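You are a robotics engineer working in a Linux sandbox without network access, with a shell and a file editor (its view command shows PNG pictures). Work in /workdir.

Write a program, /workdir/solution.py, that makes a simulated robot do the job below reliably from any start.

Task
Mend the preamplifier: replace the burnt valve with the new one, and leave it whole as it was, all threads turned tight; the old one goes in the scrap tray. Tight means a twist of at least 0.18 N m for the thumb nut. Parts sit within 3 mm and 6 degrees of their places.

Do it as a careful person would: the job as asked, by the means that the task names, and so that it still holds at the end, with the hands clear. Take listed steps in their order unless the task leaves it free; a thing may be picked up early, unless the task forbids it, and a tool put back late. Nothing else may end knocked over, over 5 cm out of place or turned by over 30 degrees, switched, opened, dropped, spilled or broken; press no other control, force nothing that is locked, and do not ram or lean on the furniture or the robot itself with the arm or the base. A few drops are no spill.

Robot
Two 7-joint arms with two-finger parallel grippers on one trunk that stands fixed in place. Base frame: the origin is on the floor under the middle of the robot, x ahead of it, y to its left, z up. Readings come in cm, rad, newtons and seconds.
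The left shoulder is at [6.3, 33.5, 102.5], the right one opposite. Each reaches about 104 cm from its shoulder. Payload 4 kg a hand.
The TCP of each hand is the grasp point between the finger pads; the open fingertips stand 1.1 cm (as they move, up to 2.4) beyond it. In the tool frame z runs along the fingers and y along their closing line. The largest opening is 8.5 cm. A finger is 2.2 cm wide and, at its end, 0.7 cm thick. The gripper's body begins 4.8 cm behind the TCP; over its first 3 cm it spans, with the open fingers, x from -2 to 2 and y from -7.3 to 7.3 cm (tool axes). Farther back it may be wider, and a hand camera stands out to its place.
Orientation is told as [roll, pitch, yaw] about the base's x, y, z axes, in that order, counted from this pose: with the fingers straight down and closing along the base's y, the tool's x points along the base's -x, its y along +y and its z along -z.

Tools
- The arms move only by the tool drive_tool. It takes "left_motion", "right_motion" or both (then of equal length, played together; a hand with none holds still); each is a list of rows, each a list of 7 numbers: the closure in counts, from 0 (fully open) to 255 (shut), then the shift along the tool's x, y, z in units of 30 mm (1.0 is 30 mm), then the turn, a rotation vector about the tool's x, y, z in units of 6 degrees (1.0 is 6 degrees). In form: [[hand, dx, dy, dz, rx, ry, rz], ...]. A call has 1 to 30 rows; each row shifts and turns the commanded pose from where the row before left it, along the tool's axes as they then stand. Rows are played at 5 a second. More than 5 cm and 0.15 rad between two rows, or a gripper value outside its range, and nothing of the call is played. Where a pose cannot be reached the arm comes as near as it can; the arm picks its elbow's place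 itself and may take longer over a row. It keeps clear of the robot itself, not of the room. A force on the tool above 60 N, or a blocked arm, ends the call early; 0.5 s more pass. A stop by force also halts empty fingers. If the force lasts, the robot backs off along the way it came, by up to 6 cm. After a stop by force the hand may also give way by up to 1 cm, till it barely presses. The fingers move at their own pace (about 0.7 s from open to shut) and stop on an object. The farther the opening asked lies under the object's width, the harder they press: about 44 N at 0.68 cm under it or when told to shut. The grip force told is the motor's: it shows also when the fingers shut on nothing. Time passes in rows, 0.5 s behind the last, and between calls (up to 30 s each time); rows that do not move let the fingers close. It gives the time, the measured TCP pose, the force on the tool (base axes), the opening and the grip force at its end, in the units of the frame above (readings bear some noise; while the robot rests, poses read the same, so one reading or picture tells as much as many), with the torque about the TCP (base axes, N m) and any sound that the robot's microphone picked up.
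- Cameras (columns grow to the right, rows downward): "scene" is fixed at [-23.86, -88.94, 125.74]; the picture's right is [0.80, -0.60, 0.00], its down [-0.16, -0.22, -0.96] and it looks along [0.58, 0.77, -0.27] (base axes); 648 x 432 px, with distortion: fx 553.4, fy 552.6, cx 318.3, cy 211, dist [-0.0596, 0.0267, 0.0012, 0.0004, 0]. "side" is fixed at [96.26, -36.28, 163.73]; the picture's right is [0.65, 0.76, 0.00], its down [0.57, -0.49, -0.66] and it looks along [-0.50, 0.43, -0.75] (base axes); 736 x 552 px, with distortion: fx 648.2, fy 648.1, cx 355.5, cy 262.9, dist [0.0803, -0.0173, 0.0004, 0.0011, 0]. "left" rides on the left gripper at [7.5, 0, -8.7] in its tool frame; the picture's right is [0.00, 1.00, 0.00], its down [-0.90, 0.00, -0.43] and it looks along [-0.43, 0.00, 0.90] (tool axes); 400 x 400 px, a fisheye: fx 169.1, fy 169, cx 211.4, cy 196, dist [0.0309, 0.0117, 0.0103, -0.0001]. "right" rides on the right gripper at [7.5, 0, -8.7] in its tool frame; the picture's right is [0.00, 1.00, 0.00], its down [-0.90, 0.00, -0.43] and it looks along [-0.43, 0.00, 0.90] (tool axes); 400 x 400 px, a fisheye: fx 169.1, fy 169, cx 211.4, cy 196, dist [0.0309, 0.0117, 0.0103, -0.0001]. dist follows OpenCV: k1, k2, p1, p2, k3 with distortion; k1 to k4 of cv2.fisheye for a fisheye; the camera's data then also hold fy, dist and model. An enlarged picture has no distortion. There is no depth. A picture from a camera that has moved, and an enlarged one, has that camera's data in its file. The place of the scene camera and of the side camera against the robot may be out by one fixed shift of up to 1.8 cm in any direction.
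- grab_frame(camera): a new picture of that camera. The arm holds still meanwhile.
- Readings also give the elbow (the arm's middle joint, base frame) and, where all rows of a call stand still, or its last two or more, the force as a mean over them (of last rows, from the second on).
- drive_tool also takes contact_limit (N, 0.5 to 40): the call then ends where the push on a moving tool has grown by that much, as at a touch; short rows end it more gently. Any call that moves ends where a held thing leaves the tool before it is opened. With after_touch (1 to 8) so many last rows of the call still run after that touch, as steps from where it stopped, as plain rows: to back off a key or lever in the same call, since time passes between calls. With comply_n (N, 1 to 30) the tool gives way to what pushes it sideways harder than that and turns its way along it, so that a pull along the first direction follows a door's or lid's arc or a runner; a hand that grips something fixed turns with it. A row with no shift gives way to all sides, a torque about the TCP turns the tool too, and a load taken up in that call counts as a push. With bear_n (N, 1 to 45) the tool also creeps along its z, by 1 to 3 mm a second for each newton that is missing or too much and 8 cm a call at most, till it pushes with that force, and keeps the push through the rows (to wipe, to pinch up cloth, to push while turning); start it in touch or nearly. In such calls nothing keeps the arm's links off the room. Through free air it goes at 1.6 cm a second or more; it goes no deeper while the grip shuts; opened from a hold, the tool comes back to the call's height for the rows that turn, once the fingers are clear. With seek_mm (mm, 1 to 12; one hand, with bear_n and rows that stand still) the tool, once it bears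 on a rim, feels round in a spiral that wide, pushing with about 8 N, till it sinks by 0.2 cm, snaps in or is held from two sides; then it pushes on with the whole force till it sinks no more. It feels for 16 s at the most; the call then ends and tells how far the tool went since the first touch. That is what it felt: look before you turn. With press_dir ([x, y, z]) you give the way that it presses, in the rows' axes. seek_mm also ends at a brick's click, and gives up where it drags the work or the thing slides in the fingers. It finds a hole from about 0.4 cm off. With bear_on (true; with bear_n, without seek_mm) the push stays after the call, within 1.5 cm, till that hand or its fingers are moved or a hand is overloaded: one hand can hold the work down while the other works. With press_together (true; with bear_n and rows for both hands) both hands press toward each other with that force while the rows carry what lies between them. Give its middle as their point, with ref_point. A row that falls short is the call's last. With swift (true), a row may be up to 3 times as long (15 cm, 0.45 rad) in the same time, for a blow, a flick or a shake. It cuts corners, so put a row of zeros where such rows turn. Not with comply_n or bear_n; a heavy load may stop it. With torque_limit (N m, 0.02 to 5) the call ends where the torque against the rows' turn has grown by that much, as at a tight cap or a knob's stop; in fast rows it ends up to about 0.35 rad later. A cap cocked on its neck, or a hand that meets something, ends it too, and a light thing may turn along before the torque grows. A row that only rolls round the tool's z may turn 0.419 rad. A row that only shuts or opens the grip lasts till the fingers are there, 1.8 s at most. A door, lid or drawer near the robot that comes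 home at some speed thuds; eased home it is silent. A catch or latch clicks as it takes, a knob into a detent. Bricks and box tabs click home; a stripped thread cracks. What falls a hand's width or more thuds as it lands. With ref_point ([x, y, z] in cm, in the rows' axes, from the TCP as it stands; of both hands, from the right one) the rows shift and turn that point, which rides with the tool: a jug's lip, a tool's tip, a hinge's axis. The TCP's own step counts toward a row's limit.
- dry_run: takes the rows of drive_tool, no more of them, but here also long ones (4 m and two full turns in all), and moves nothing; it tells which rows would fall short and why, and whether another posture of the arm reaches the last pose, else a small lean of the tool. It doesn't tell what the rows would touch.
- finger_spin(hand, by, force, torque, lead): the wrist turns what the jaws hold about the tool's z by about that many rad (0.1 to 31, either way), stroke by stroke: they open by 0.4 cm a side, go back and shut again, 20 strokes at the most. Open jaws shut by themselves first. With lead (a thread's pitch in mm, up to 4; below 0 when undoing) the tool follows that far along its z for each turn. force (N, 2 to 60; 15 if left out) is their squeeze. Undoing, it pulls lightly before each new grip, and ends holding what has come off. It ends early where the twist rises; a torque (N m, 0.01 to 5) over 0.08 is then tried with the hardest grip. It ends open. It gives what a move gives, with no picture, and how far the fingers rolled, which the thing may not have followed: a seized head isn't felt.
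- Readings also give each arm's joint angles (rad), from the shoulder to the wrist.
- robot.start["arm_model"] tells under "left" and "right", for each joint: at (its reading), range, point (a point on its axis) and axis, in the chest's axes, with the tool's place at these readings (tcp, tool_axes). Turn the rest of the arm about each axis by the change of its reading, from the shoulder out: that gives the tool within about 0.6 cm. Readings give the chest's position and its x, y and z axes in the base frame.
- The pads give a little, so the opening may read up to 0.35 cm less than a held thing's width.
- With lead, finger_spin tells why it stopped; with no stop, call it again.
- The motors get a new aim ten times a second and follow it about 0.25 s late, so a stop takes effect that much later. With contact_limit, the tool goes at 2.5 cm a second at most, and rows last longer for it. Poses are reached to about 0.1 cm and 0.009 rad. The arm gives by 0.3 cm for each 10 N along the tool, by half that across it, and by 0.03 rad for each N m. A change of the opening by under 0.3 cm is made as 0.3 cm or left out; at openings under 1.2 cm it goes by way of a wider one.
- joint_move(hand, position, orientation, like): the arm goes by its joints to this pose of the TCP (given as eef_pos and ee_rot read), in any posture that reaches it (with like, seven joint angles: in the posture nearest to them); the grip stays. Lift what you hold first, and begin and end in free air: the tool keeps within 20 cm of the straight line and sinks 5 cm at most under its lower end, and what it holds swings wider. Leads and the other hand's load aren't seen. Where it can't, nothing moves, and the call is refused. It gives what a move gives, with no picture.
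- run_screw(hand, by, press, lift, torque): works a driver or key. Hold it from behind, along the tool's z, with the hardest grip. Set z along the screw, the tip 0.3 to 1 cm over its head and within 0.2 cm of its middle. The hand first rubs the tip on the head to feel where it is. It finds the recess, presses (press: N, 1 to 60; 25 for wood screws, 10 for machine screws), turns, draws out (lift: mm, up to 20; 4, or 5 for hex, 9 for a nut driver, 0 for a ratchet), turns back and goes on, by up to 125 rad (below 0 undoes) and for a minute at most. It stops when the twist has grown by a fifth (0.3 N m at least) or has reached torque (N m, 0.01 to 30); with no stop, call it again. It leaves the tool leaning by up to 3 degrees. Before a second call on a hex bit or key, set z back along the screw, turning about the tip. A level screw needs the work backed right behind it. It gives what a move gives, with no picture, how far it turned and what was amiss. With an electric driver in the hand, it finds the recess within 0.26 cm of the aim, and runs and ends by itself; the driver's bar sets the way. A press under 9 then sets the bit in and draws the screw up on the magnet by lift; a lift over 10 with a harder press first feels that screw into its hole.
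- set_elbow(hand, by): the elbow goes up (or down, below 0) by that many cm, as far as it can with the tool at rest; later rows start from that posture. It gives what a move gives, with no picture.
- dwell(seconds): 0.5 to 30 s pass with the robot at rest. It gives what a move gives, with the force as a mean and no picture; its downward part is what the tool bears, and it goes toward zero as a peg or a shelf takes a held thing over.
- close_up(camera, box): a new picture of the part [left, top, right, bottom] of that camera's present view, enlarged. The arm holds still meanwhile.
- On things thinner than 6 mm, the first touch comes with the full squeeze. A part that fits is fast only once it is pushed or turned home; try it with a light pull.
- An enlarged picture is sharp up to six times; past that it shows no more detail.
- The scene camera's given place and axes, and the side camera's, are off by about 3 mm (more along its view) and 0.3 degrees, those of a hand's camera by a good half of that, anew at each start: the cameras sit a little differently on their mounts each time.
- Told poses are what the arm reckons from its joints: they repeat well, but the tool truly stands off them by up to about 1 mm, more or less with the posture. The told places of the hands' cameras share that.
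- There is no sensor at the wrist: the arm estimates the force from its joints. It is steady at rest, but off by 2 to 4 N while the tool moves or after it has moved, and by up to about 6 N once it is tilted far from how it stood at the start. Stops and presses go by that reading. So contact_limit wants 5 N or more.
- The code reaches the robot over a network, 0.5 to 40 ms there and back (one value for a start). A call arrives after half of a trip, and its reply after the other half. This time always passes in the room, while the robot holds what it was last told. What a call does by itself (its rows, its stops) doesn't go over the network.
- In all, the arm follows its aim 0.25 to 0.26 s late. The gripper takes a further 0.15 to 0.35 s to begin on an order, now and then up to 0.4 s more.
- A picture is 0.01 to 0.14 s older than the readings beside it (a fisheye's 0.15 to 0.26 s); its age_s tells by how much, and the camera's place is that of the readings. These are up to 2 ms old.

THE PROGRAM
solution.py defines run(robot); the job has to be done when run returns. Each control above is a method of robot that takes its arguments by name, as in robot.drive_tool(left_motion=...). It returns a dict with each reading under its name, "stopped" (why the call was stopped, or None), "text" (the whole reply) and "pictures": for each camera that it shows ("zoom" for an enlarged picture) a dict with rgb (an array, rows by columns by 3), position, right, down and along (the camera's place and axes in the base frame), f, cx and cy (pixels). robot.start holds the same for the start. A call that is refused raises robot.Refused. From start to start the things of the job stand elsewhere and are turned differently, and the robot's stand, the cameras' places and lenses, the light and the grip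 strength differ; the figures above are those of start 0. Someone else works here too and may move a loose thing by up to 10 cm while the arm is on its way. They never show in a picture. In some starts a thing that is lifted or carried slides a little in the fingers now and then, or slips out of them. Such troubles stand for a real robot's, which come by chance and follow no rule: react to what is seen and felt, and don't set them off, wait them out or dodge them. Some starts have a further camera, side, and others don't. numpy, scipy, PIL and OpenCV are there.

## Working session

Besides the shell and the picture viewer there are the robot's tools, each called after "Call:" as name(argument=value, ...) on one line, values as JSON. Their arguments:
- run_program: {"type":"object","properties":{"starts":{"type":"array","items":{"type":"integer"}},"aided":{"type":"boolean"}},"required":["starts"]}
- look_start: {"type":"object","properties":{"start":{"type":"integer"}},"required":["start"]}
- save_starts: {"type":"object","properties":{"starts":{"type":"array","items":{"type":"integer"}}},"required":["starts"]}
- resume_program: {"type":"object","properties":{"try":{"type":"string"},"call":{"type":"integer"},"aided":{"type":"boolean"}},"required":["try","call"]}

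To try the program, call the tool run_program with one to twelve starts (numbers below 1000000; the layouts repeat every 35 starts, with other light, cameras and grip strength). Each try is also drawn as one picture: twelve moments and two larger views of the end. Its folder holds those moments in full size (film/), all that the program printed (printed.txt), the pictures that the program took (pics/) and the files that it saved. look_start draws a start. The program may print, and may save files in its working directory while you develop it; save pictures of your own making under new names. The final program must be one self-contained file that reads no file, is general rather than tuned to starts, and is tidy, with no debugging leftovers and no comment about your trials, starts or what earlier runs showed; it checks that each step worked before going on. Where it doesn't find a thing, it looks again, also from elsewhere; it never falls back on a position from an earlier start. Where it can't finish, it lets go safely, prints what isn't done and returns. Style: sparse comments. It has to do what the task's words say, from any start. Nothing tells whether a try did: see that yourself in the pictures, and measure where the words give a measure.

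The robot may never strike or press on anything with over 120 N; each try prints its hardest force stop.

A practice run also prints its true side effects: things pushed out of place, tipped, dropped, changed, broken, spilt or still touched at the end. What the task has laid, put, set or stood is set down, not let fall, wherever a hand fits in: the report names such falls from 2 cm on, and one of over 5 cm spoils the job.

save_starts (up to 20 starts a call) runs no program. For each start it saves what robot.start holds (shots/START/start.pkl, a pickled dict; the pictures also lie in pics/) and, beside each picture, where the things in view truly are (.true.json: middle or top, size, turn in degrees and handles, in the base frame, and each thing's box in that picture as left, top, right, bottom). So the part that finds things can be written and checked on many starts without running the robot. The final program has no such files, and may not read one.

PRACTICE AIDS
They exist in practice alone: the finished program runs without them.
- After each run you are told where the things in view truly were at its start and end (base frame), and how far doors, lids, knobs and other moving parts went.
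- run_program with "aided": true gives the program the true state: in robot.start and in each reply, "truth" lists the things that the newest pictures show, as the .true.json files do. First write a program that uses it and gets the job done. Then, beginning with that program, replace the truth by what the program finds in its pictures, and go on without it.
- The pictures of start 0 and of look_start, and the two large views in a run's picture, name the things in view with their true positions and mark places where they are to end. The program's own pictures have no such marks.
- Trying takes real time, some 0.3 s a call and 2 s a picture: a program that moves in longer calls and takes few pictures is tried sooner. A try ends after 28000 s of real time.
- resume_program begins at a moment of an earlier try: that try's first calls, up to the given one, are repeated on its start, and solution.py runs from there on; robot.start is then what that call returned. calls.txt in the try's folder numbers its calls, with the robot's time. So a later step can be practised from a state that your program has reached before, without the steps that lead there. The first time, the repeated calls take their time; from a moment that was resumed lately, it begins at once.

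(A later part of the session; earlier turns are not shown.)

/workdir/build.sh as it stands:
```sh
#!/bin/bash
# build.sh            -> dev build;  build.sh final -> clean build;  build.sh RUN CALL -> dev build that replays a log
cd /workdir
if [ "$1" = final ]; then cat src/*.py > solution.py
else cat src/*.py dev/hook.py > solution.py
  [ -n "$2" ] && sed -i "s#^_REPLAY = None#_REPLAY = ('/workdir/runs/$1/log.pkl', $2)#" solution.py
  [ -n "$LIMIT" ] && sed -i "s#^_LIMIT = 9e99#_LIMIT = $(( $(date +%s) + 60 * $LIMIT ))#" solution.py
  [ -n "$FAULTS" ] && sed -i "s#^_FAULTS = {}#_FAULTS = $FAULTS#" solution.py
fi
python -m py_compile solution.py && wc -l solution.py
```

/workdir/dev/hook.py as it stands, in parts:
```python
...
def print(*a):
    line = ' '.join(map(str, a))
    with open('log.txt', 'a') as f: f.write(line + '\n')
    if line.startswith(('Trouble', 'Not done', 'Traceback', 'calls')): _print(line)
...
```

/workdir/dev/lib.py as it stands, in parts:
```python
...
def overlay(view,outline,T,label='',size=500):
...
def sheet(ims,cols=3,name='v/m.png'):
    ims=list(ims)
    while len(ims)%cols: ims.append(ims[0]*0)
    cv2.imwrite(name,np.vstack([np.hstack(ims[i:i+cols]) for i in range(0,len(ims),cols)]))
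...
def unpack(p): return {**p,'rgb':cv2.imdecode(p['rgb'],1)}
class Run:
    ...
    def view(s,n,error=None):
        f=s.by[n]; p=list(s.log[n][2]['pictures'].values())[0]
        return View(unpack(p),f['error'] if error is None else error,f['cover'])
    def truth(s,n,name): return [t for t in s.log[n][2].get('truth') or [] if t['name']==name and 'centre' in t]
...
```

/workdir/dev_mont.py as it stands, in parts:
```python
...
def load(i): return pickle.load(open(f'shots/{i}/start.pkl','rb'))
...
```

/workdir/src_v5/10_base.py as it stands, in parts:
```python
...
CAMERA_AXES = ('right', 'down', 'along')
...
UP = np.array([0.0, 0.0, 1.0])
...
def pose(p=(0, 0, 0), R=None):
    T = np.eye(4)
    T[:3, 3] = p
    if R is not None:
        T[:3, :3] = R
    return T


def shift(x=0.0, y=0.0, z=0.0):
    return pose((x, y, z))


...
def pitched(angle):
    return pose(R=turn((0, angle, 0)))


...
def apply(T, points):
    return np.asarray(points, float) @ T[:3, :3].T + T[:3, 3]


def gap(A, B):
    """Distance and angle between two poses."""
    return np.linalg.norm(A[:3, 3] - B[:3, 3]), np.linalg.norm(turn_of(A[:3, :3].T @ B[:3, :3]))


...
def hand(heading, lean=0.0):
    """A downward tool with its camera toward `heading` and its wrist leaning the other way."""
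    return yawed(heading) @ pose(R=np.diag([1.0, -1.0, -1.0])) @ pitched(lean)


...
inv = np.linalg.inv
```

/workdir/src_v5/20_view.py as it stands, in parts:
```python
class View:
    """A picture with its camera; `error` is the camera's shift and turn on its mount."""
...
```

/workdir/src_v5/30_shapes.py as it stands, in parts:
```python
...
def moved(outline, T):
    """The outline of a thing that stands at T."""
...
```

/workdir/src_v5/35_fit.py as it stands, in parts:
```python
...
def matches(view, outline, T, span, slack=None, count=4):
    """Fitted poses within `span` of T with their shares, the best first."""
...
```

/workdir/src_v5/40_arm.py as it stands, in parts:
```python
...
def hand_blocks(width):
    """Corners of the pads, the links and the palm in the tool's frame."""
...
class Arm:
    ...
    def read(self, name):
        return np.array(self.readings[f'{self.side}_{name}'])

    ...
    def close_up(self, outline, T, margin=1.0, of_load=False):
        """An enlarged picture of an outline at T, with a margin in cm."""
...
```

View /workdir/dev/v.png

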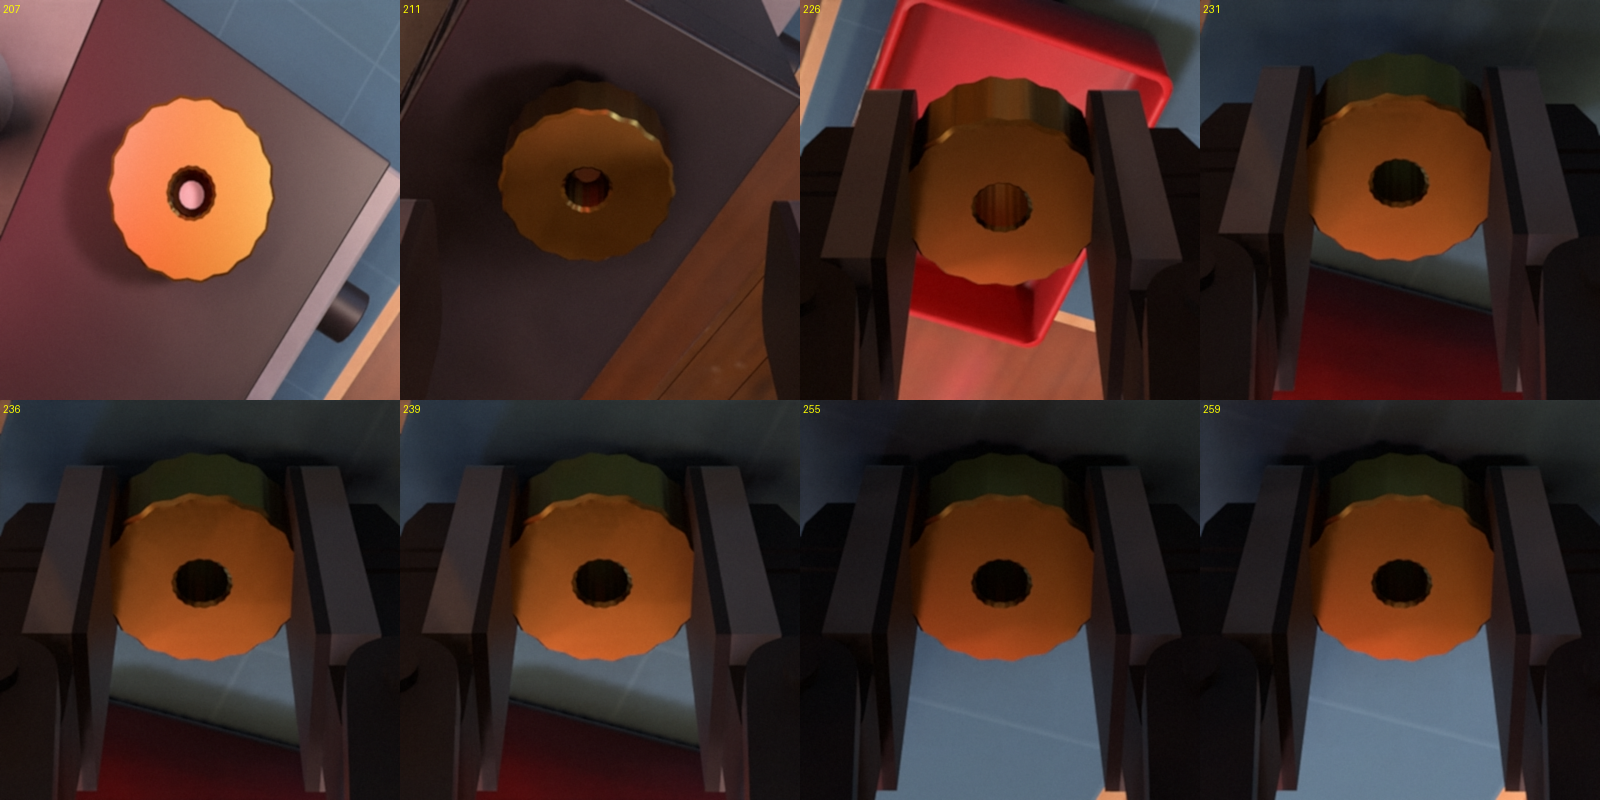

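```bash
cd /workdir && cat runs/043_start779/pics/226_zoom.json | cut -c1-600; echo; cat > dev/t31.py <<'E'
exec(open('dev/lib.py').read())
import json
run='runs/043_start779/pics/'
def pic(n):
    p=json.load(open(glob.glob(run+'%03d_*.json'%n)[0])); p['rgb']=cv2.imread(glob.glob(run+'%03d_*.png'%n)[0])[...,::-1].copy()
    p['position']=np.array(p['position']); return p
r=pickle.load(open('shots/9/start.pkl','rb'))
class R: pass
a=Arm(R(),dict(r),'right'); mount=a.mount
ih=inv(shift(z=0.7)@hand(0)); ims=[]
for n in (226,231,236,239,255,259):
    p=pic(n); tool=pose(p['position'],np.transpose([p[k] for k in CAMERA_AXES]))@inv(mount)
    v=View(p,np.zeros(6),[apply(tool,c) for c in hand_blocks(2.4)]); s='%d tool %s'%(n,np.round(tool[:3,3],2))
    for k in range(6):
        m=matches(v,moved(nut_outline,ih),tool,(1, 0.15, 1, 0, 0.2, 0), (0.08, 0.12, 0.4, 0.004, 0.08, 0.004)); T,share=m[0]
        ih=inv(tool)@T@ih
        s+=' | %.2f %s p%.0f top%.2f'%(share,np.round(ih[:3,3],2),np.degrees(ih[0,2]),(tool@ih)[2,3])
        if gap(T,tool)[0]<0.25: break
    print(s); ims.append(overlay(v,nut_outline,tool@ih,str(n),400))
sheet(ims,3,'dev/v.png')
E
python dev/t31.py
```

```text
{"position": [52.29, -7.16, 104.38], "right": [0.9232, 0.3841, -0.003], "down": [0.3478, -0.8327, 0.4309], "along": [0.163, -0.3989, -0.9024], "f": 953.5, "cx": 199.2, "cy": 17.4, "age_s": 0.173}

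226 tool [ 55.26 -14.14  95.62] | 0.85 [ 0.04 -0.07  1.35] p2 top94.27 | 0.87 [ 0.04 -0.07  1.35] p3 top94.27
231 tool [ 55.23 -14.19  80.43] | 0.78 [ 0.07 -0.07  1.31] p2 top79.12
236 tool [ 55.21 -14.17  79.51] | 0.76 [ 0.09 -0.08  1.28] p2 top78.23
239 tool [ 55.21 -14.16  79.51] | 0.77 [ 0.1  -0.08  1.27] p2 top78.24
255 tool [ 67.48 -21.56  79.52] | 0.77 [ 0.09 -0.08  1.27] p2 top78.24
259 tool [ 67.49 -21.56  79.52] | 0.81 [ 0.09 -0.07  1.28] p2 top78.23
```

View /workdir/dev/v.png

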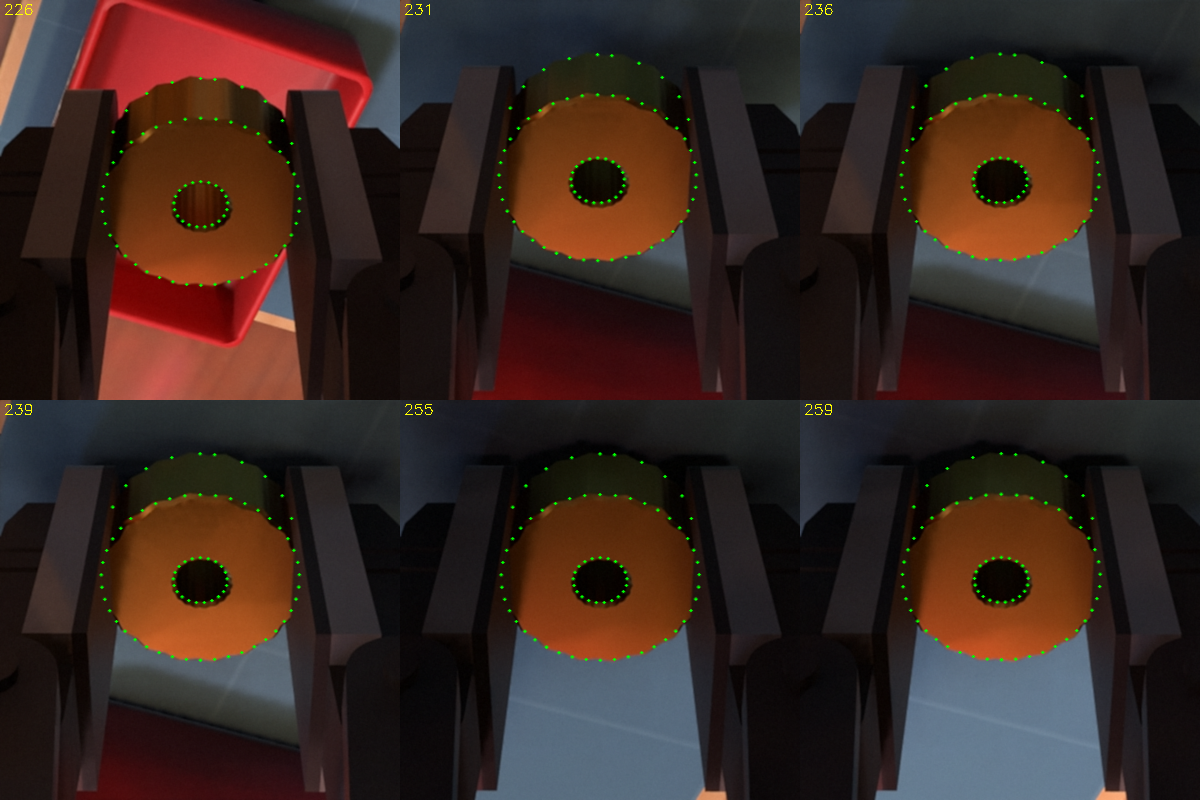

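```bash
cd /workdir && LIMIT=13 ./build.sh && sed -n '1,400p' runs/043_start774/calls.txt | wc -l && ls runs/043_start774/pics | grep png | tail -75 | tr '\n' ' '
```

```text
1681 solution.py
400
478_zoom.png 490_zoom.png 491_zoom.png 492_zoom.png 496_zoom.png 501_zoom.png 510_zoom.png 515_zoom.png 521_zoom.png 526_zoom.png 542_zoom.png 547_zoom.png 548_zoom.png 553_zoom.png 565_zoom.png 569_zoom.png 583_zoom.png 587_zoom.png 602_zoom.png 606_zoom.png 621_zoom.png 625_zoom.png 636_zoom.png 641_zoom.png 647_zoom.png 653_zoom.png 671_right.png 675_zoom.png 676_zoom.png 680_zoom.png 685_zoom.png 700_zoom.png 705_zoom.png 714_right.png 718_zoom.png 719_zoom.png 725_zoom.png 730_zoom.png 742_zoom.png 754_zoom.png 760_zoom.png 774_zoom.png 778_zoom.png 789_right.png 792_zoom.png 793_zoom.png 799_zoom.png 804_zoom.png 817_zoom.png 822_zoom.png 841_right.png 845_zoom.png 849_zoom.png 853_zoom.png 858_right.png 862_zoom.png 866_zoom.png 867_zoom.png 873_zoom.png 878_zoom.png 883_zoom.png 895_zoom.png 900_zoom.png 915_zoom.png 920_zoom.png 921_zoom.png 927_zoom.png 934_zoom.png 937_zoom.png 947_zoom.png 951_zoom.png 963_zoom.png 969_zoom.png 982_zoom.png 986_zoom.png 
```

Call:
run_program(starts=[779], aided=true)

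```text
start 779: the program ran to its end; ended at 506 s after 174 calls; force stops 0; side effects: none; picture: runs/044_start779/film.png
truly, at the start (base frame, cm): preamplifier chassis middle [61.0, 3.4, 84.1], turned -88.0 degrees; valve cage middle [59.1, 3.3, 85.4], turned -88.0 degrees; valve middle [58.9, 7.8, 85.0], turned -88.0 degrees; valve middle [59.1, 3.3, 85.0], turned -88.0 degrees; valve middle [66.2, -14.0, 80.9], turned -88.0 degrees; thumb nut middle [58.8, 11.5, 90.6], turned -88.0 degrees; thumb nut middle [59.4, -4.9, 90.6], turned -88.0 degrees; burnt valve middle [59.3, -1.2, 85.0], turned -88.0 degrees; scrap tray top [58.5, -24.0, 77.3], turned -88.0 degrees; preamplifier service board middle [61.0, 3.4, 77.1], turned -88.0 degrees; scrap tray middle [58.5, -24.0, 78.4], turned -88.0 degrees
truly, at the end (base frame, cm): preamplifier chassis middle [61.0, 3.4, 84.1], turned -88.0 degrees; valve cage middle [59.1, 3.3, 85.4], turned -88.0 degrees; valve middle [58.9, 7.8, 85.0], turned -88.0 degrees; valve middle [59.1, 3.3, 85.0], turned -88.0 degrees; valve middle [66.2, -14.0, 80.9], turned -88.0 degrees; thumb nut middle [59.3, 22.8, 77.7], turned 120.0 degrees; thumb nut middle [59.4, -4.9, 91.1], turned 99.0 degrees; burnt valve middle [59.3, -1.2, 85.0], turned -88.0 degrees; scrap tray top [58.5, -24.0, 77.3], turned -88.0 degrees; preamplifier service board middle [61.0, 3.4, 77.1], turned -88.0 degrees; cassette deck dub button middle [79.5, -2.5, 82.6], slid to -0.0 (shut 0.0, open 0.2); cassette deck stop button middle [79.5, 1.5, 82.6], slid to -0.0 (shut 0.0, open 0.2); cassette deck input knob middle [81.0, -9.5, 83.1], turned to 162.0 degrees (shut 0.0, open 270.0); scrap tray middle [58.5, -24.0, 78.4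], turned -88.0 degrees; cassette deck forward button middle [79.5, 5.5, 82.6], slid to -0.0 (shut 0.0, open 0.2); cassette deck play button middle [79.5, 9.5, 82.6], slid to -0.0 (shut 0.0, open 0.2)
truly, parts that move: cassette deck forward button slides from 0 (shut) to 2 (open) mm: -0 at the start, -0 to -0 on the way, -0 at the end; cassette deck play button slides from 0 (shut) to 2 (open) mm: -0 at the start, -0 to -0 on the way, -0 at the end; cassette deck stop button slides from 0 (shut) to 2 (open) mm: -0 at the start, -0 to -0 on the way, -0 at the end; cassette deck rewind button slides from 0 (shut) to 2 (open) mm: -0 at the start, -0 to -0 on the way, -0 at the end; cassette deck dub button slides from 0 (shut) to 2 (open) mm: -0 at the start, -0 to -0 on the way, -0 at the end; cassette deck input knob turns from 0 (shut) to 270 (open) degrees: 162 at the start, 162 to 162 on the way, 162 at the end; cassette deck power switch turns from 0 (shut) to 50 (open) degrees: 0 at the start, 0 to 0 on the way, 0 at the end; cable tester test button slides from 0 (shut) to 2 (open) mm: -0 at the start, -0 to -0 on the way, -0 at the end
Traceback (most recent call last):
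  File "solution.py", line 1678, in run
    try: _run(rec)
         ~~~~^^^^^
  File "solution.py", line 1520, in run
    while steps and job.persist(*steps[0][1:]):
                    ~~~~~~~~~~~^^^^^^^^^^^^^^^
  File "solution.py", line 1486, in persist
    step(*arguments)
    ~~~~^^^^^^^^^^^^
  File "solution.py", line 1379, in put_aside
    self.unscrew(part)
    ~~~~~~~~~~~~^^^^^^
  File "solution.py", line 1374, in unscrew
    self.arm.jaws(nut.opening)
    ~~~~~~~~~~~~~^^^^^^^^^^^^^
  File "solution.py", line 576, in jaws
    self.drive([[0] * 6])
    ~~~~~~~~~~^^^^^^^^^^^
  File "solution.py", line 525, in drive
    reply = self.call('drive_tool', **{f'{self.side}_motion': rows[first:first + 30]}, **options)
  File "solution.py", line 476, in call
    reply = getattr(self.robot, control)(**arguments)
  File "solution.py", line 1571, in call
    if _time.time() > _LIMIT: raise SystemError('dev time limit')
                              ^^^^^^^^^^^^^^^^^^^^^^^^^^^^^^^^^^^
SystemError: dev time limit

calls 175 real 696 began 21:34:27
```

```bash
cd /workdir && grep -n "CAL\|sight_load\|LOC" runs/044_start779/log.txt | cut -c1-200; LIMIT=12 ./build.sh 044_start779 174
```

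```text
27:  CAL left [-0.114 -0.028  0.114] [0.0009 0.0034 0.0024] [59.12, 3.3, 76.95] y-87.67 t0.0,0.0
51:  CAL right [-0.049  0.18  -0.075] [0.0008 0.0003 0.0043] [58.96, 3.28, 76.91] y-87.70 t0.0,0.0
62:  LOC #74 left nut True [58.81, 11.52, 91.46] y-87.70 t0.0,-0.0 by [0.17, 0.05, 0.0] thumb nut err[0.01, 0.02, 0.06]
80:  LOC #93 left nut True [58.82, 11.52, 91.68] y-87.70 t-0.0,-0.0 by [0.01, 0.0, 0.0] thumb nut err[0.02, 0.02, -0.02]
98:  LOC #112 left nut True [58.8, 11.51, 91.9] y-87.70 t0.0,-0.0 by [-0.02, -0.01, 0.0] thumb nut err[0.0, 0.01, -0.0]
111:  fit #126 sight_load [59.34, 22.87, 94.76] y91.92 t0.4,-0.2 share [0.73, 0.73, 0.72] moved [-0.0, -0.01, -0.09] y-0.00 t-0.3,0.0 | thumb nut err[0.04, 0.07, 0.06] tilt0
114:  fit #130 sight_load [59.36, 22.82, 80.05] y92.44 t0.1,0.0 share [0.73, 0.73, 0.72] moved [-0.01, 0.01, -0.02] y-0.00 t-0.1,0.0 | thumb nut err[0.06, 0.02, 0.05] tilt0
132:  LOC #149 right nut True [59.29, -4.89, 91.46] y-57.70 t0.0,-0.0 by [0.0, 0.02, 0.0] thumb nut err[-0.11, 0.01, 0.06]
151:  LOC #169 right nut True [59.31, -4.88, 91.69] y-57.70 t0.0,-0.0 by [0.02, 0.02, 0.0] thumb nut err[-0.09, 0.02, -0.01]
1681 solution.py
```

Call:
resume_program(try="044_start779", call=174, aided=true)

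```text
start 779: the program ran to its end; ended at 601 s after 29 calls; force stops 0; side effects: valve nut1 is still touched; picture: runs/045_start779/film.png
truly, at the start (base frame, cm): preamplifier chassis middle [61.0, 3.4, 84.1], turned -88.0 degrees; valve cage middle [59.1, 3.3, 85.4], turned -88.0 degrees; valve middle [58.9, 7.8, 85.0], turned -88.0 degrees; valve middle [59.1, 3.3, 85.0], turned -88.0 degrees; valve middle [66.2, -14.0, 80.9], turned -88.0 degrees; thumb nut middle [58.8, 11.5, 90.6], turned -88.0 degrees; thumb nut middle [59.4, -4.9, 90.6], turned -88.0 degrees; burnt valve middle [59.3, -1.2, 85.0], turned -88.0 degrees; scrap tray top [58.5, -24.0, 77.3], turned -88.0 degrees; preamplifier service board middle [61.0, 3.4, 77.1], turned -88.0 degrees; scrap tray middle [58.5, -24.0, 78.4], turned -88.0 degrees
truly, at the end (base frame, cm): preamplifier chassis middle [61.0, 3.4, 84.1], turned -88.0 degrees; valve cage middle [59.1, 3.3, 85.4], turned -88.0 degrees; valve middle [58.9, 7.8, 85.0], turned -88.0 degrees; valve middle [59.1, 3.3, 85.0], turned -88.0 degrees; valve middle [66.2, -14.0, 80.9], turned -88.0 degrees; thumb nut middle [59.3, 22.8, 77.7], turned 120.0 degrees; thumb nut middle [55.2, -13.7, 79.0], turned 100.0 degrees; burnt valve middle [59.3, -1.2, 85.0], turned -88.0 degrees; scrap tray top [58.5, -24.0, 77.3], turned -88.0 degrees; scrap tray middle [58.5, -24.0, 78.4], turned -88.0 degrees; preamplifier service board middle [61.0, 3.4, 77.1], turned -88.0 degrees; disc writer write button middle [78.0, -23.7, 80.2], slid to -0.0 (shut 0.0, open 0.2); cassette deck input knob middle [81.0, -9.5, 83.1], turned to 162.0 degrees (shut 0.0, open 270.0); battery drawer middle [68.2, 2.5, 63.8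], slid to 0.0 (shut 0.0, open 33.6); cassette deck dub button middle [79.5, -2.5, 82.6], slid to -0.0 (shut 0.0, open 0.2); cassette deck stop button middle [79.5, 1.5, 82.6], slid to -0.0 (shut 0.0, open 0.2)
truly, parts that move: cassette deck forward button slides from 0 (shut) to 2 (open) mm: -0 at the start, -0 to -0 on the way, -0 at the end; cassette deck play button slides from 0 (shut) to 2 (open) mm: -0 at the start, -0 to -0 on the way, -0 at the end; cassette deck stop button slides from 0 (shut) to 2 (open) mm: -0 at the start, -0 to -0 on the way, -0 at the end; cassette deck rewind button slides from 0 (shut) to 2 (open) mm: -0 at the start, -0 to -0 on the way, -0 at the end; cassette deck dub button slides from 0 (shut) to 2 (open) mm: -0 at the start, -0 to -0 on the way, -0 at the end; cassette deck input knob turns from 0 (shut) to 270 (open) degrees: 162 at the start, 162 to 162 on the way, 162 at the end; cassette deck power switch turns from 0 (shut) to 50 (open) degrees: 0 at the start, 0 to 0 on the way, 0 at the end; cable tester test button slides from 0 (shut) to 2 (open) mm: -0 at the start, -0 to -0 on the way, -0 at the end
Traceback (most recent call last):
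  File "solution.py", line 1678, in run
    try: _run(rec)
         ~~~~^^^^^
  File "solution.py", line 1520, in run
    while steps and job.persist(*steps[0][1:]):
                    ~~~~~~~~~~~^^^^^^^^^^^^^^^
  File "solution.py", line 1486, in persist
    step(*arguments)
    ~~~~^^^^^^^^^^^^
  File "solution.py", line 1382, in put_aside
    self.set_down(part, self.parking(part))
    ~~~~~~~~~~~~~^^^^^^^^^^^^^^^^^^^^^^^^^^
  File "solution.py", line 1306, in set_down
    self.hover(goal, 1.5)
    ~~~~~~~~~~^^^^^^^^^^^
  File "solution.py", line 1284, in hover
    self.sight_load()
    ~~~~~~~~~~~~~~~^^
  File "solution.py", line 1064, in sight_load
    view = arm.close_up(moved(part.outline, part.in_hand), arm.pose, 0.8, of_load=True)
  File "solution.py", line 599, in close_up
    return self.view(self.call('close_up', camera=self.side, box=box)['pictures']['zoom'], of_load)
                     ~~~~~~~~~^^^^^^^^^^^^^^^^^^^^^^^^^^^^^^^^^^^^^^^
  File "solution.py", line 473, in call
    self.call('dwell', seconds=0.5)
    ~~~~~~~~~^^^^^^^^^^^^^^^^^^^^^^
  File "solution.py", line 476, in call
    reply = getattr(self.robot, control)(**arguments)
  File "solution.py", line 1571, in call
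    if _time.time() > _LIMIT: raise SystemError('dev time limit')
                              ^^^^^^^^^^^^^^^^^^^^^^^^^^^^^^^^^^^
SystemError: dev time limit

calls 204 real 118 began 21:56:34
```

```bash
cd /workdir; sed -n '/#175 /,$p' runs/045_start779/log.txt | sed 's/ q\[[^]]*\]//' | cut -c1-200 | grep -v "^ *File\|^    " | head -40; grep -n "finge" runs/045_start779/log.txt | sed 's/ q\[[^]]*\]//' | cut -c1-200
```

```text
   #175 r drive n1  p[59.4, -4.95, 92.86] w4.40 F[0.6, 0.8, -2.2]
   #176 r drive n1  p[59.38, -4.96, 95.37] w4.40 F[0.9, 2.1, -2.2]
   #177 r drive n30  p[55.74, 0.94, 95.42] w4.40 F[-0.1, 1.0, -0.8]
   #178 r drive n4  p[55.19, 1.69, 95.43] w4.40 F[-0.5, -0.1, -0.3]
   #179 r drive n1  p[55.32, 1.49, 95.38] w4.40 F[-1.3, 1.6, -0.7]
   #180 r drive n1  p[55.27, 1.53, 95.39] w4.40 F[-0.8, 1.4, -0.8]
  fit #182 sight:locate [59.3, -4.89, 91.86] y-57.70 t0.0,-0.0 share [0.88, 0.88, 0.17] moved [0.0, -0.02, -0.05] y-0.00 t0.0,-0.0 | thumb nut err[-0.1, 0.01, -0.04] tilt0
   #183 r drive n3  p[59.33, -4.89, 95.35] w4.40 F[-0.1, 1.5, -1.0]
   #184 r drive n1  p[59.28, -4.85, 95.33] w4.40 F[0.2, 1.0, -1.2]
  fit #186 sight:locate [59.31, -4.96, 92.04] y-57.70 t0.0,-0.0 share [0.82, 0.82, 0.39] moved [0.07, -0.02, 0.13] y-0.00 t0.0,-0.0 | thumb nut err[-0.09, -0.06, 0.14] tilt0
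  LOC #186 right nut True [59.28, -4.9, 91.91] y-57.70 t0.0,-0.0 by [-0.04, -0.02, 0.0] thumb nut err[-0.12, 0.0, 0.01]
   #187 r drive n1  p[59.2, -4.95, 95.31] w4.40 F[1.5, 1.4, -0.6]
   #188 r drive n6 {'contact_limit': 8.0} p[59.33, -4.88, 92.71] w4.40 F[-1.2, 0.7, 1.4]
   #189 r drive n1  p[59.28, -4.91, 92.64] w4.40 F[-1.3, 0.2, -0.8]
   #190 r drive n1  p[59.25, -4.89, 92.59] w4.40 F[-1.4, -0.5, -1.4]
   #191 r drive n1  p[59.24, -4.92, 92.67] w4.40 F[-0.8, 1.2, -1.3]
   #192 r drive n1  p[59.25, -4.93, 92.68] w4.40 F[-1.0, 1.1, -1.2]
   #193 r finge n0 {'by': -31} p[59.43, -5.02, 93.27] w2.39 F[-0.7, 2.7, -3.9] stopped=it has come off its thread and is still held fingers rolled=-10.996
   #194 r drive n1  p[59.43, -5.02, 93.25] w2.39 F[-0.6, 2.7, -4.0]
   #195 r drive n13 {'contact_limit': 8.0} p[59.36, -4.93, 94.42] w2.39 F[0.8, 3.5, -3.4]
   #196 r drive n1  p[59.37, -4.97, 95.44] w2.39 F[0.2, 2.9, -2.5]
   #197 r drive n30  p[55.73, -12.74, 95.4] w2.39 F[0.3, 1.2, -1.7]
   #198 r drive n4  p[55.21, -13.82, 95.49] w2.39 F[1.4, 3.4, -1.4]
   #199 r drive n1  p[55.06, -13.83, 95.34] w2.39 F[1.4, 2.4, -1.3]
  fit #201 sight_load [55.04, -13.91, 94.89] y32.19 t-0.6,0.6 share [0.76, 0.76, 0.55] moved [-0.03, 0.07, -0.29] y0.00 t1.0,0.0 | thumb nut err[-0.06, -0.11, 0.19] tilt0
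  fit #201 sight_load [55.04, -13.91, 94.89] y32.19 t-0.8,0.9 share [0.78, 0.78, 0.64] moved [-0.01, 0.0, 0.0] y0.00 t0.4,0.0 | thumb nut err[-0.06, -0.11, 0.19] tilt0
   #202 r drive n30 {'contact_limit': 8.0} p[55.08, -13.94, 80.3] w2.39 F[-0.2, 0.0, -2.0]
   #203 r drive n1  p[55.21, -13.79, 80.47] w2.39 F[0.2, -0.6, -2.9]
Traceback (most recent call last):
SystemError: dev time limit

calls 204 real 118 began 21:56:34
69:   #81 l finge n0 {'by': -31} p[58.82, 11.48, 92.87] w3.88 F[-0.4, -1.3, -0.7] fingers rolled=-13.788
87:   #100 l finge n0 {'by': -31} p[58.91, 11.48, 92.77] w3.60 F[-1.6, -0.1, 0.0] fingers rolled=-13.788
105:   #119 l finge n0 {'by': -31} p[58.81, 11.48, 93.39] w2.57 F[-0.1, 0.1, -1.3] stopped=it has come off its thread and is still held fingers rolled=-10.647
139:   #156 r finge n0 {'by': -31} p[59.43, -4.92, 92.93] w3.84 F[-0.9, 2.2, -0.9] fingers rolled=-14.137
156:   #174 r finge n0 {'by': -31} p[59.42, -4.95, 92.87] w3.60 F[0.5, 0.8, -2.2] fingers rolled=-14.137
174:   #193 r finge n0 {'by': -31} p[59.43, -5.02, 93.27] w2.39 F[-0.7, 2.7, -3.9] stopped=it has come off its thread and is still held fingers rolled=-10.996
```

```bash
cd /workdir && cat > dev/t31.py <<'E'
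exec(open('dev/lib.py').read())
import json
run='runs/043_start779/pics/'
def pic(n):
    p=json.load(open(glob.glob(run+'%03d_*.json'%n)[0])); p['rgb']=cv2.imread(glob.glob(run+'%03d_*.png'%n)[0])[...,::-1].copy()
    p['position']=np.array(p['position']); return p
r=Run('044_start779').log[0][2]; r={**r,'pictures':{k:unpack(p) for k,p in r['pictures'].items()}}
class R: pass
a=Arm(R(),dict(r),'right'); mount=a.mount; print(mount[:3,3])
err=np.array([-0.049,0.18,-0.075,0.0008,0.0003,0.0043]); ims=[]
for z0 in (0.4,0.7,1.0):
  ih=inv(shift(z=z0)@hand(0))
  for n in (226,231,236,239,255):
    p=pic(n); tool=pose(p['position'],np.transpose([p[k] for k in CAMERA_AXES]))@inv(mount)
    v=View(p,err,[apply(tool,c) for c in hand_blocks(2.4)]); s='%d tool %s'%(n,np.round(tool[:3,3],2))
    for k in range(6):
        m=matches(v,moved(nut_outline,ih),tool,(1, 0.15, 1, 0, 0.2, 0), (0.08, 0.12, 0.4, 0.004, 0.08, 0.004)); T,share=m[0]
        ih=inv(tool)@T@ih
        s+=' | %.2f %s p%.0f top%.2f'%(share,np.round(ih[:3,3],2),np.degrees(ih[0,2]),(tool@ih)[2,3])
        if gap(T,tool)[0]<0.25: break
    print(s); ims.append(overlay(v,nut_outline,tool@ih,str(n),400))
sheet(ims[:4],4,'dev/v.png')
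E
python dev/t31.py
```

```text
[ 7.67  0.01 -8.74]
226 tool [ 55.21 -14.27  95.65] | 0.86 [ 0.04 -0.02  1.19] p2 top94.47 | 0.87 [ 0.04 -0.02  1.2 ] p2 top94.46
231 tool [ 55.18 -14.32  80.47] | 0.79 [ 0.06 -0.02  1.14] p1 top79.33
236 tool [ 55.16 -14.3   79.56] | 0.78 [ 0.07 -0.02  1.14] p1 top78.41
239 tool [ 55.16 -14.29  79.55] | 0.78 [ 0.08 -0.02  1.12] p1 top78.43
255 tool [ 67.43 -21.69  79.56] | 0.78 [ 0.09 -0.02  1.1 ] p1 top78.45
226 tool [ 55.21 -14.27  95.65] | 0.86 [ 0.02 -0.02  1.22] p2 top94.44 | 0.86 [ 0.02 -0.02  1.22] p2 top94.43
231 tool [ 55.18 -14.32  80.47] | 0.79 [ 0.05 -0.01  1.16] p1 top79.31
236 tool [ 55.16 -14.3   79.56] | 0.79 [ 0.06 -0.01  1.17] p1 top78.38
239 tool [ 55.16 -14.29  79.55] | 0.80 [ 0.06 -0.01  1.16] p1 top78.39
255 tool [ 67.43 -21.69  79.56] | 0.76 [ 0.06 -0.02  1.16] p2 top78.40
226 tool [ 55.21 -14.27  95.65] | 0.85 [ 0.   -0.02  1.24] p2 top94.41
231 tool [ 55.18 -14.32  80.47] | 0.78 [ 0.03 -0.01  1.17] p1 top79.29
236 tool [ 55.16 -14.3   79.56] | 0.80 [0.04 0.   1.18] p1 top78.38
239 tool [ 55.16 -14.29  79.55] | 0.79 [ 0.05 -0.01  1.17] p1 top78.38
255 tool [ 67.43 -21.69  79.56] | 0.77 [ 0.05 -0.01  1.18] p2 top78.38
```

```bash
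cd /workdir && cat >> dev/t31.py <<'E'
print('crops')
for n in (226,231,236,239,255,259): p=pic(n); print(n,p['f'],p['cx'],p['cy'],p['rgb'].shape, p['along'])
R5=Run('045_start779')
for n,(c,k,rep) in enumerate(R5.log):
    if c=='close_up' and n>180: z=rep['pictures']['zoom']; print(n,k,z['f'],z['cx'],z['cy'])
class Fake(Exception): pass
def call(control,**k): raise Fake(k['box'])
a.call=call; a.readings=dict(R5.log[201][2]); a.readings.update({k:v for k,v in R5.log[199][2].items()})
for z in (0.2,0.45,0.74,1.0,1.2,1.5):
    try: a.close_up(moved(nut_outline,inv(shift(z=z)@hand(0))),a.pose,0.8,True)
    except Fake as e: print(z,e)
E
python dev/t31.py | sed -n '/crops/,$p'
```

```text
crops
226 953.5 199.2 17.4 (400, 400, 3) [0.163, -0.3989, -0.9024]
231 947.4 196.0 -5.9 (400, 400, 3) [0.1767, -0.4542, -0.8733]
236 947.4 199.2 -5.9 (400, 400, 3) [0.1916, -0.4736, -0.8597]
239 947.4 199.2 -5.9 (400, 400, 3) [0.1916, -0.4734, -0.8598]
255 947.4 199.2 -5.9 (400, 400, 3) [0.1917, -0.4737, -0.8596]
259 947.4 199.2 -5.9 (400, 400, 3) [0.1918, -0.4736, -0.8596]
182 {'camera': 'right', 'box': [174, 85, 249, 159]} 732.4 199.3 562.2
186 {'camera': 'right', 'box': [178, 177, 245, 244]} 972.1 199.2 111.9
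201 {'camera': 'right', 'box': [178, 196, 245, 262]} 950.4 199.2 2.7
0.2 [178, 201, 245, 267]
0.45 [178, 198, 245, 265]
0.74 [178, 196, 245, 263]
1.0 [178, 194, 245, 261]
1.2 [178, 193, 245, 259]
1.5 [178, 191, 245, 257]
```

```bash
cd /workdir && sed -i '/^for z0 in/,$d' dev/t31.py && cat >> dev/t31.py <<'E'
def go(n,ih,verbose=True):
    p=pic(n); tool=pose(p['position'],np.transpose([p[k] for k in CAMERA_AXES]))@inv(mount)
    v=View(p,err,[apply(tool,c) for c in hand_blocks(2.4)]); s='%d from %s p%.0f'%(n,np.round(ih[:3,3],2),np.degrees(ih[0,2]))
    for k in range(6):
        m=matches(v,moved(nut_outline,ih),tool,(1, 0.15, 1, 0, 0.2, 0), (0.08, 0.12, 0.4, 0.004, 0.08, 0.004)); T,share=m[0]
        ih=inv(tool)@T@ih
        s+=' | %s %s p%.0f'%(np.round([x[1] for x in m],2),np.round(ih[:3,3],2),np.degrees(ih[0,2]))
        if gap(T,tool)[0]<0.25: break
    return s,ih,v,tool
if __name__=='__main__':
  for x0,z0,p0 in itertools.product((-0.3,0,0.3),(0.7,1.1),(0,)):
    print(go(226,shift(x0)@inv(shift(z=z0)@hand(0))@pitched(p0))[0])
  for x0,p0 in itertools.product((-0.3,0,0.3),(-0.09,0.09)):
    s,ih,v,tool=go(236,shift(x0)@inv(shift(z=0.5)@hand(0))@pitched(p0)); print(s)
E
python dev/t31.py
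```

```text
[ 7.67  0.01 -8.74]
226 from [-0.3  0.   0.7] p0 | [0.47 0.45 0.44 0.31 0.17] [-0.24 -0.01  1.4 ] p-2 | [0.56 0.48 0.48 0.47 0.47] [-0.2  -0.01  1.54] p-4
226 from [-0.3  0.   1.1] p0 | [0.54 0.47 0.47 0.24 0.12] [-0.2  -0.01  1.54] p-3 | [0.56 0.54 0.51 0.47 0.35] [-0.19 -0.01  1.52] p-4
226 from [0.  0.  0.7] p0 | [0.86 0.84 0.72 0.53 0.15] [ 0.02 -0.02  1.22] p2 | [0.86 0.86 0.52 0.21 0.15] [ 0.02 -0.02  1.22] p2
226 from [0.  0.  1.1] p0 | [0.83 0.83 0.73 0.7  0.6 ] [-0.   -0.02  1.25] p2
226 from [0.3 0.  0.7] p0 | [0.74 0.71 0.71 0.54 0.45] [ 0.32 -0.02  0.81] p-1
226 from [0.3 0.  1.1] p0 | [0.74 0.68 0.57 0.15 0.19] [ 0.29 -0.02  0.85] p-1 | [0.73 0.7  0.7  0.58 0.57] [ 0.29 -0.02  0.84] p-1
236 from [-0.3  0.   0.5] p-5 | [0.48 0.45 0.21 0.16 0.14] [-0.25  0.    1.37] p-5 | [0.51 0.51 0.48 0.47 0.47] [-0.28  0.    1.42] p-4
236 from [-0.3  0.   0.5] p5 | [0.67 0.65 0.24 0.2  0.17] [-0.23 -0.    1.51] p3 | [0.7  0.69 0.69 0.68 0.2 ] [-0.23 -0.    1.52] p3
236 from [0.  0.  0.5] p-5 | [0.72 0.71 0.54 0.22 0.15] [ 0.04 -0.    1.15] p-2 | [0.75 0.75 0.75 0.75 0.21] [0.03 0.   1.17] p-1
236 from [0.  0.  0.5] p5 | [0.77 0.77 0.76 0.23 0.13] [0.06 0.01 1.17] p2 | [0.78 0.78 0.46 0.46 0.25] [0.06 0.01 1.16] p2
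236 from [0.3 0.  0.5] p-5 | [0.65 0.63 0.58 0.14 0.14] [ 0.32 -0.02  0.73] p-5
236 from [0.3 0.  0.5] p5 | [0.65 0.64 0.59 0.32 0.07] [ 0.31 -0.01  0.74] p4
```

```bash
cd /workdir && cat > dev/t32.py <<'E'
exec(open('dev/lib.py').read())
from multiprocessing import Pool
SP=(1, 0.15, 1, 0, 0.2, 0)
def one(d):
    try: r=Run(d[5:])
    except Exception: return []
    res=[]; seen=set()
    for f in r.fits:
        if f['who']!='sight_load' or f['n'] in seen: continue
        seen.add(f['n']); kind=f['load'].split()[-1]
        out={'cage':cage_outline,'clamp bar':bar_outline,'burnt valve':burnt_outline,'new valve':valve_outline}.get(f['load'],nut_outline)
        name={'nut':'thumb nut','cage':'valve cage','bar':'clamp bar'}.get(kind,'valve' if 'new' in f['load'] else 'burnt valve')
        ts=r.truth(f['n'],name); h={'nut':0.8,'cage':4.475,'bar':0.4,'valve':3.9}[kind]
        if not ts or (kind!='nut' and f['n']%2): continue
        tool,ih=f['tool'],f['in_hand']; c=min((np.array(t['centre']) for t in ts),key=lambda c:np.linalg.norm(c-apply(tool@ih,-h*UP)))
        v=r.view(f['n']); row=[]
        for dx in (0,0.45,-0.45):
            for sx in (0.08,0.5):
                T,share=matches(v,moved(out,shift(dx)@ih),tool,SP,(sx, 0.12, 0.4, 0.004, 0.08, 0.004))[0]
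                e=(apply(T@shift(dx)@ih,-h*UP)-c)@tool[:3,:3]; row.append((share,e[0],e[2]))
        res.append((kind,d,f['n'],row))
    return res
if __name__=='__main__':
    ds=sorted(sum([glob.glob('runs/'+g) for g in sys.argv[1:]],[]))
    with Pool(6) as p: res=sum(p.map(one,ds),[])
    pickle.dump(res,open('dev/t32.pkl','wb'))
E
nproc; OMP_NUM_THREADS=1 timeout 570 python dev/t32.py '035_*' '036_start1[12]*' '041_start70*' && python - <<'E'
import pickle,numpy as np
res=pickle.load(open('/workdir/dev/t32.pkl','rb'))
for kind in ('nut','bar','cage','valve'):
    a=np.array([r[3] for r in res if r[0]==kind]); a=a[(abs(a[:,0,1:])<1).all(1)]; print(kind,len(a))
    for i,nm in enumerate(('dx0','dx+','dx-')):
        t,l=a[:,2*i],a[:,2*i+1]; s=nm
        for lab,x in [('tight',t),('loose',l)]+[('m%.2f'%m,np.where((l[:,:1]>t[:,:1]+m),l,t)) for m in (0.03,0.06,0.1)]:
            s+=' | %s x%.2f/%.2f z%.2f/%.2f'%(lab,np.sqrt((x[:,1]**2).mean()),np.percentile(abs(x[:,1]),97),np.sqrt((x[:,2]**2).mean()),np.percentile(abs(x[:,2]),97))
        print(s)
E
```

```text
2
nut 192
dx0 | tight x0.10/0.25 z0.14/0.29 | loose x0.11/0.22 z0.12/0.26 | m0.03 x0.10/0.22 z0.12/0.28 | m0.06 x0.11/0.27 z0.13/0.28 | m0.10 x0.10/0.25 z0.13/0.28
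dx+ | tight x0.48/0.66 z0.58/0.83 | loose x0.11/0.24 z0.13/0.31 | m0.03 x0.12/0.25 z0.13/0.32 | m0.06 x0.12/0.25 z0.14/0.33 | m0.10 x0.19/0.54 z0.22/0.61
dx- | tight x0.41/0.62 z0.52/0.73 | loose x0.13/0.26 z0.15/0.29 | m0.03 x0.15/0.31 z0.18/0.35 | m0.06 x0.16/0.36 z0.20/0.51 | m0.10 x0.17/0.38 z0.22/0.52
bar 45
dx0 | tight x0.09/0.15 z0.11/0.24 | loose x0.09/0.16 z0.11/0.23 | m0.03 x0.09/0.16 z0.11/0.23 | m0.06 x0.09/0.16 z0.11/0.23 | m0.10 x0.09/0.15 z0.11/0.24
dx+ | tight x0.44/0.61 z0.18/0.37 | loose x0.12/0.26 z0.12/0.25 | m0.03 x0.12/0.26 z0.12/0.25 | m0.06 x0.14/0.33 z0.12/0.24 | m0.10 x0.16/0.36 z0.11/0.23
dx- | tight x0.27/0.42 z0.13/0.26 | loose x0.08/0.15 z0.11/0.24 | m0.03 x0.08/0.15 z0.11/0.24 | m0.06 x0.08/0.15 z0.11/0.24 | m0.10 x0.09/0.17 z0.11/0.24
cage 49
dx0 | tight x0.08/0.15 z0.15/0.24 | loose x0.08/0.16 z0.15/0.24 | m0.03 x0.08/0.16 z0.15/0.24 | m0.06 x0.08/0.16 z0.15/0.24 | m0.10 x0.08/0.15 z0.15/0.24
dx+ | tight x0.51/0.74 z0.20/0.44 | loose x0.08/0.16 z0.15/0.24 | m0.03 x0.08/0.16 z0.15/0.24 | m0.06 x0.08/0.17 z0.15/0.24 | m0.10 x0.08/0.17 z0.17/0.32
dx- | tight x0.21/0.45 z0.19/0.39 | loose x0.08/0.17 z0.15/0.24 | m0.03 x0.08/0.18 z0.15/0.24 | m0.06 x0.08/0.18 z0.16/0.25 | m0.10 x0.09/0.18 z0.19/0.32
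valve 32
dx0 | tight x0.09/0.18 z0.14/0.31 | loose x0.09/0.17 z0.15/0.27 | m0.03 x0.08/0.17 z0.15/0.31 | m0.06 x0.08/0.17 z0.15/0.31 | m0.10 x0.09/0.18 z0.14/0.31
dx+ | tight x0.22/0.33 z0.32/0.45 | loose x0.08/0.17 z0.14/0.25 | m0.03 x0.09/0.18 z0.15/0.33 | m0.06 x0.10/0.18 z0.20/0.36 | m0.10 x0.11/0.24 z0.23/0.44
dx- | tight x0.33/0.49 z0.59/0.99 | loose x0.11/0.18 z0.18/0.30 | m0.03 x0.11/0.18 z0.18/0.30 | m0.06 x0.13/0.33 z0.23/0.49 | m0.10 x0.18/0.36 z0.31/0.60
```

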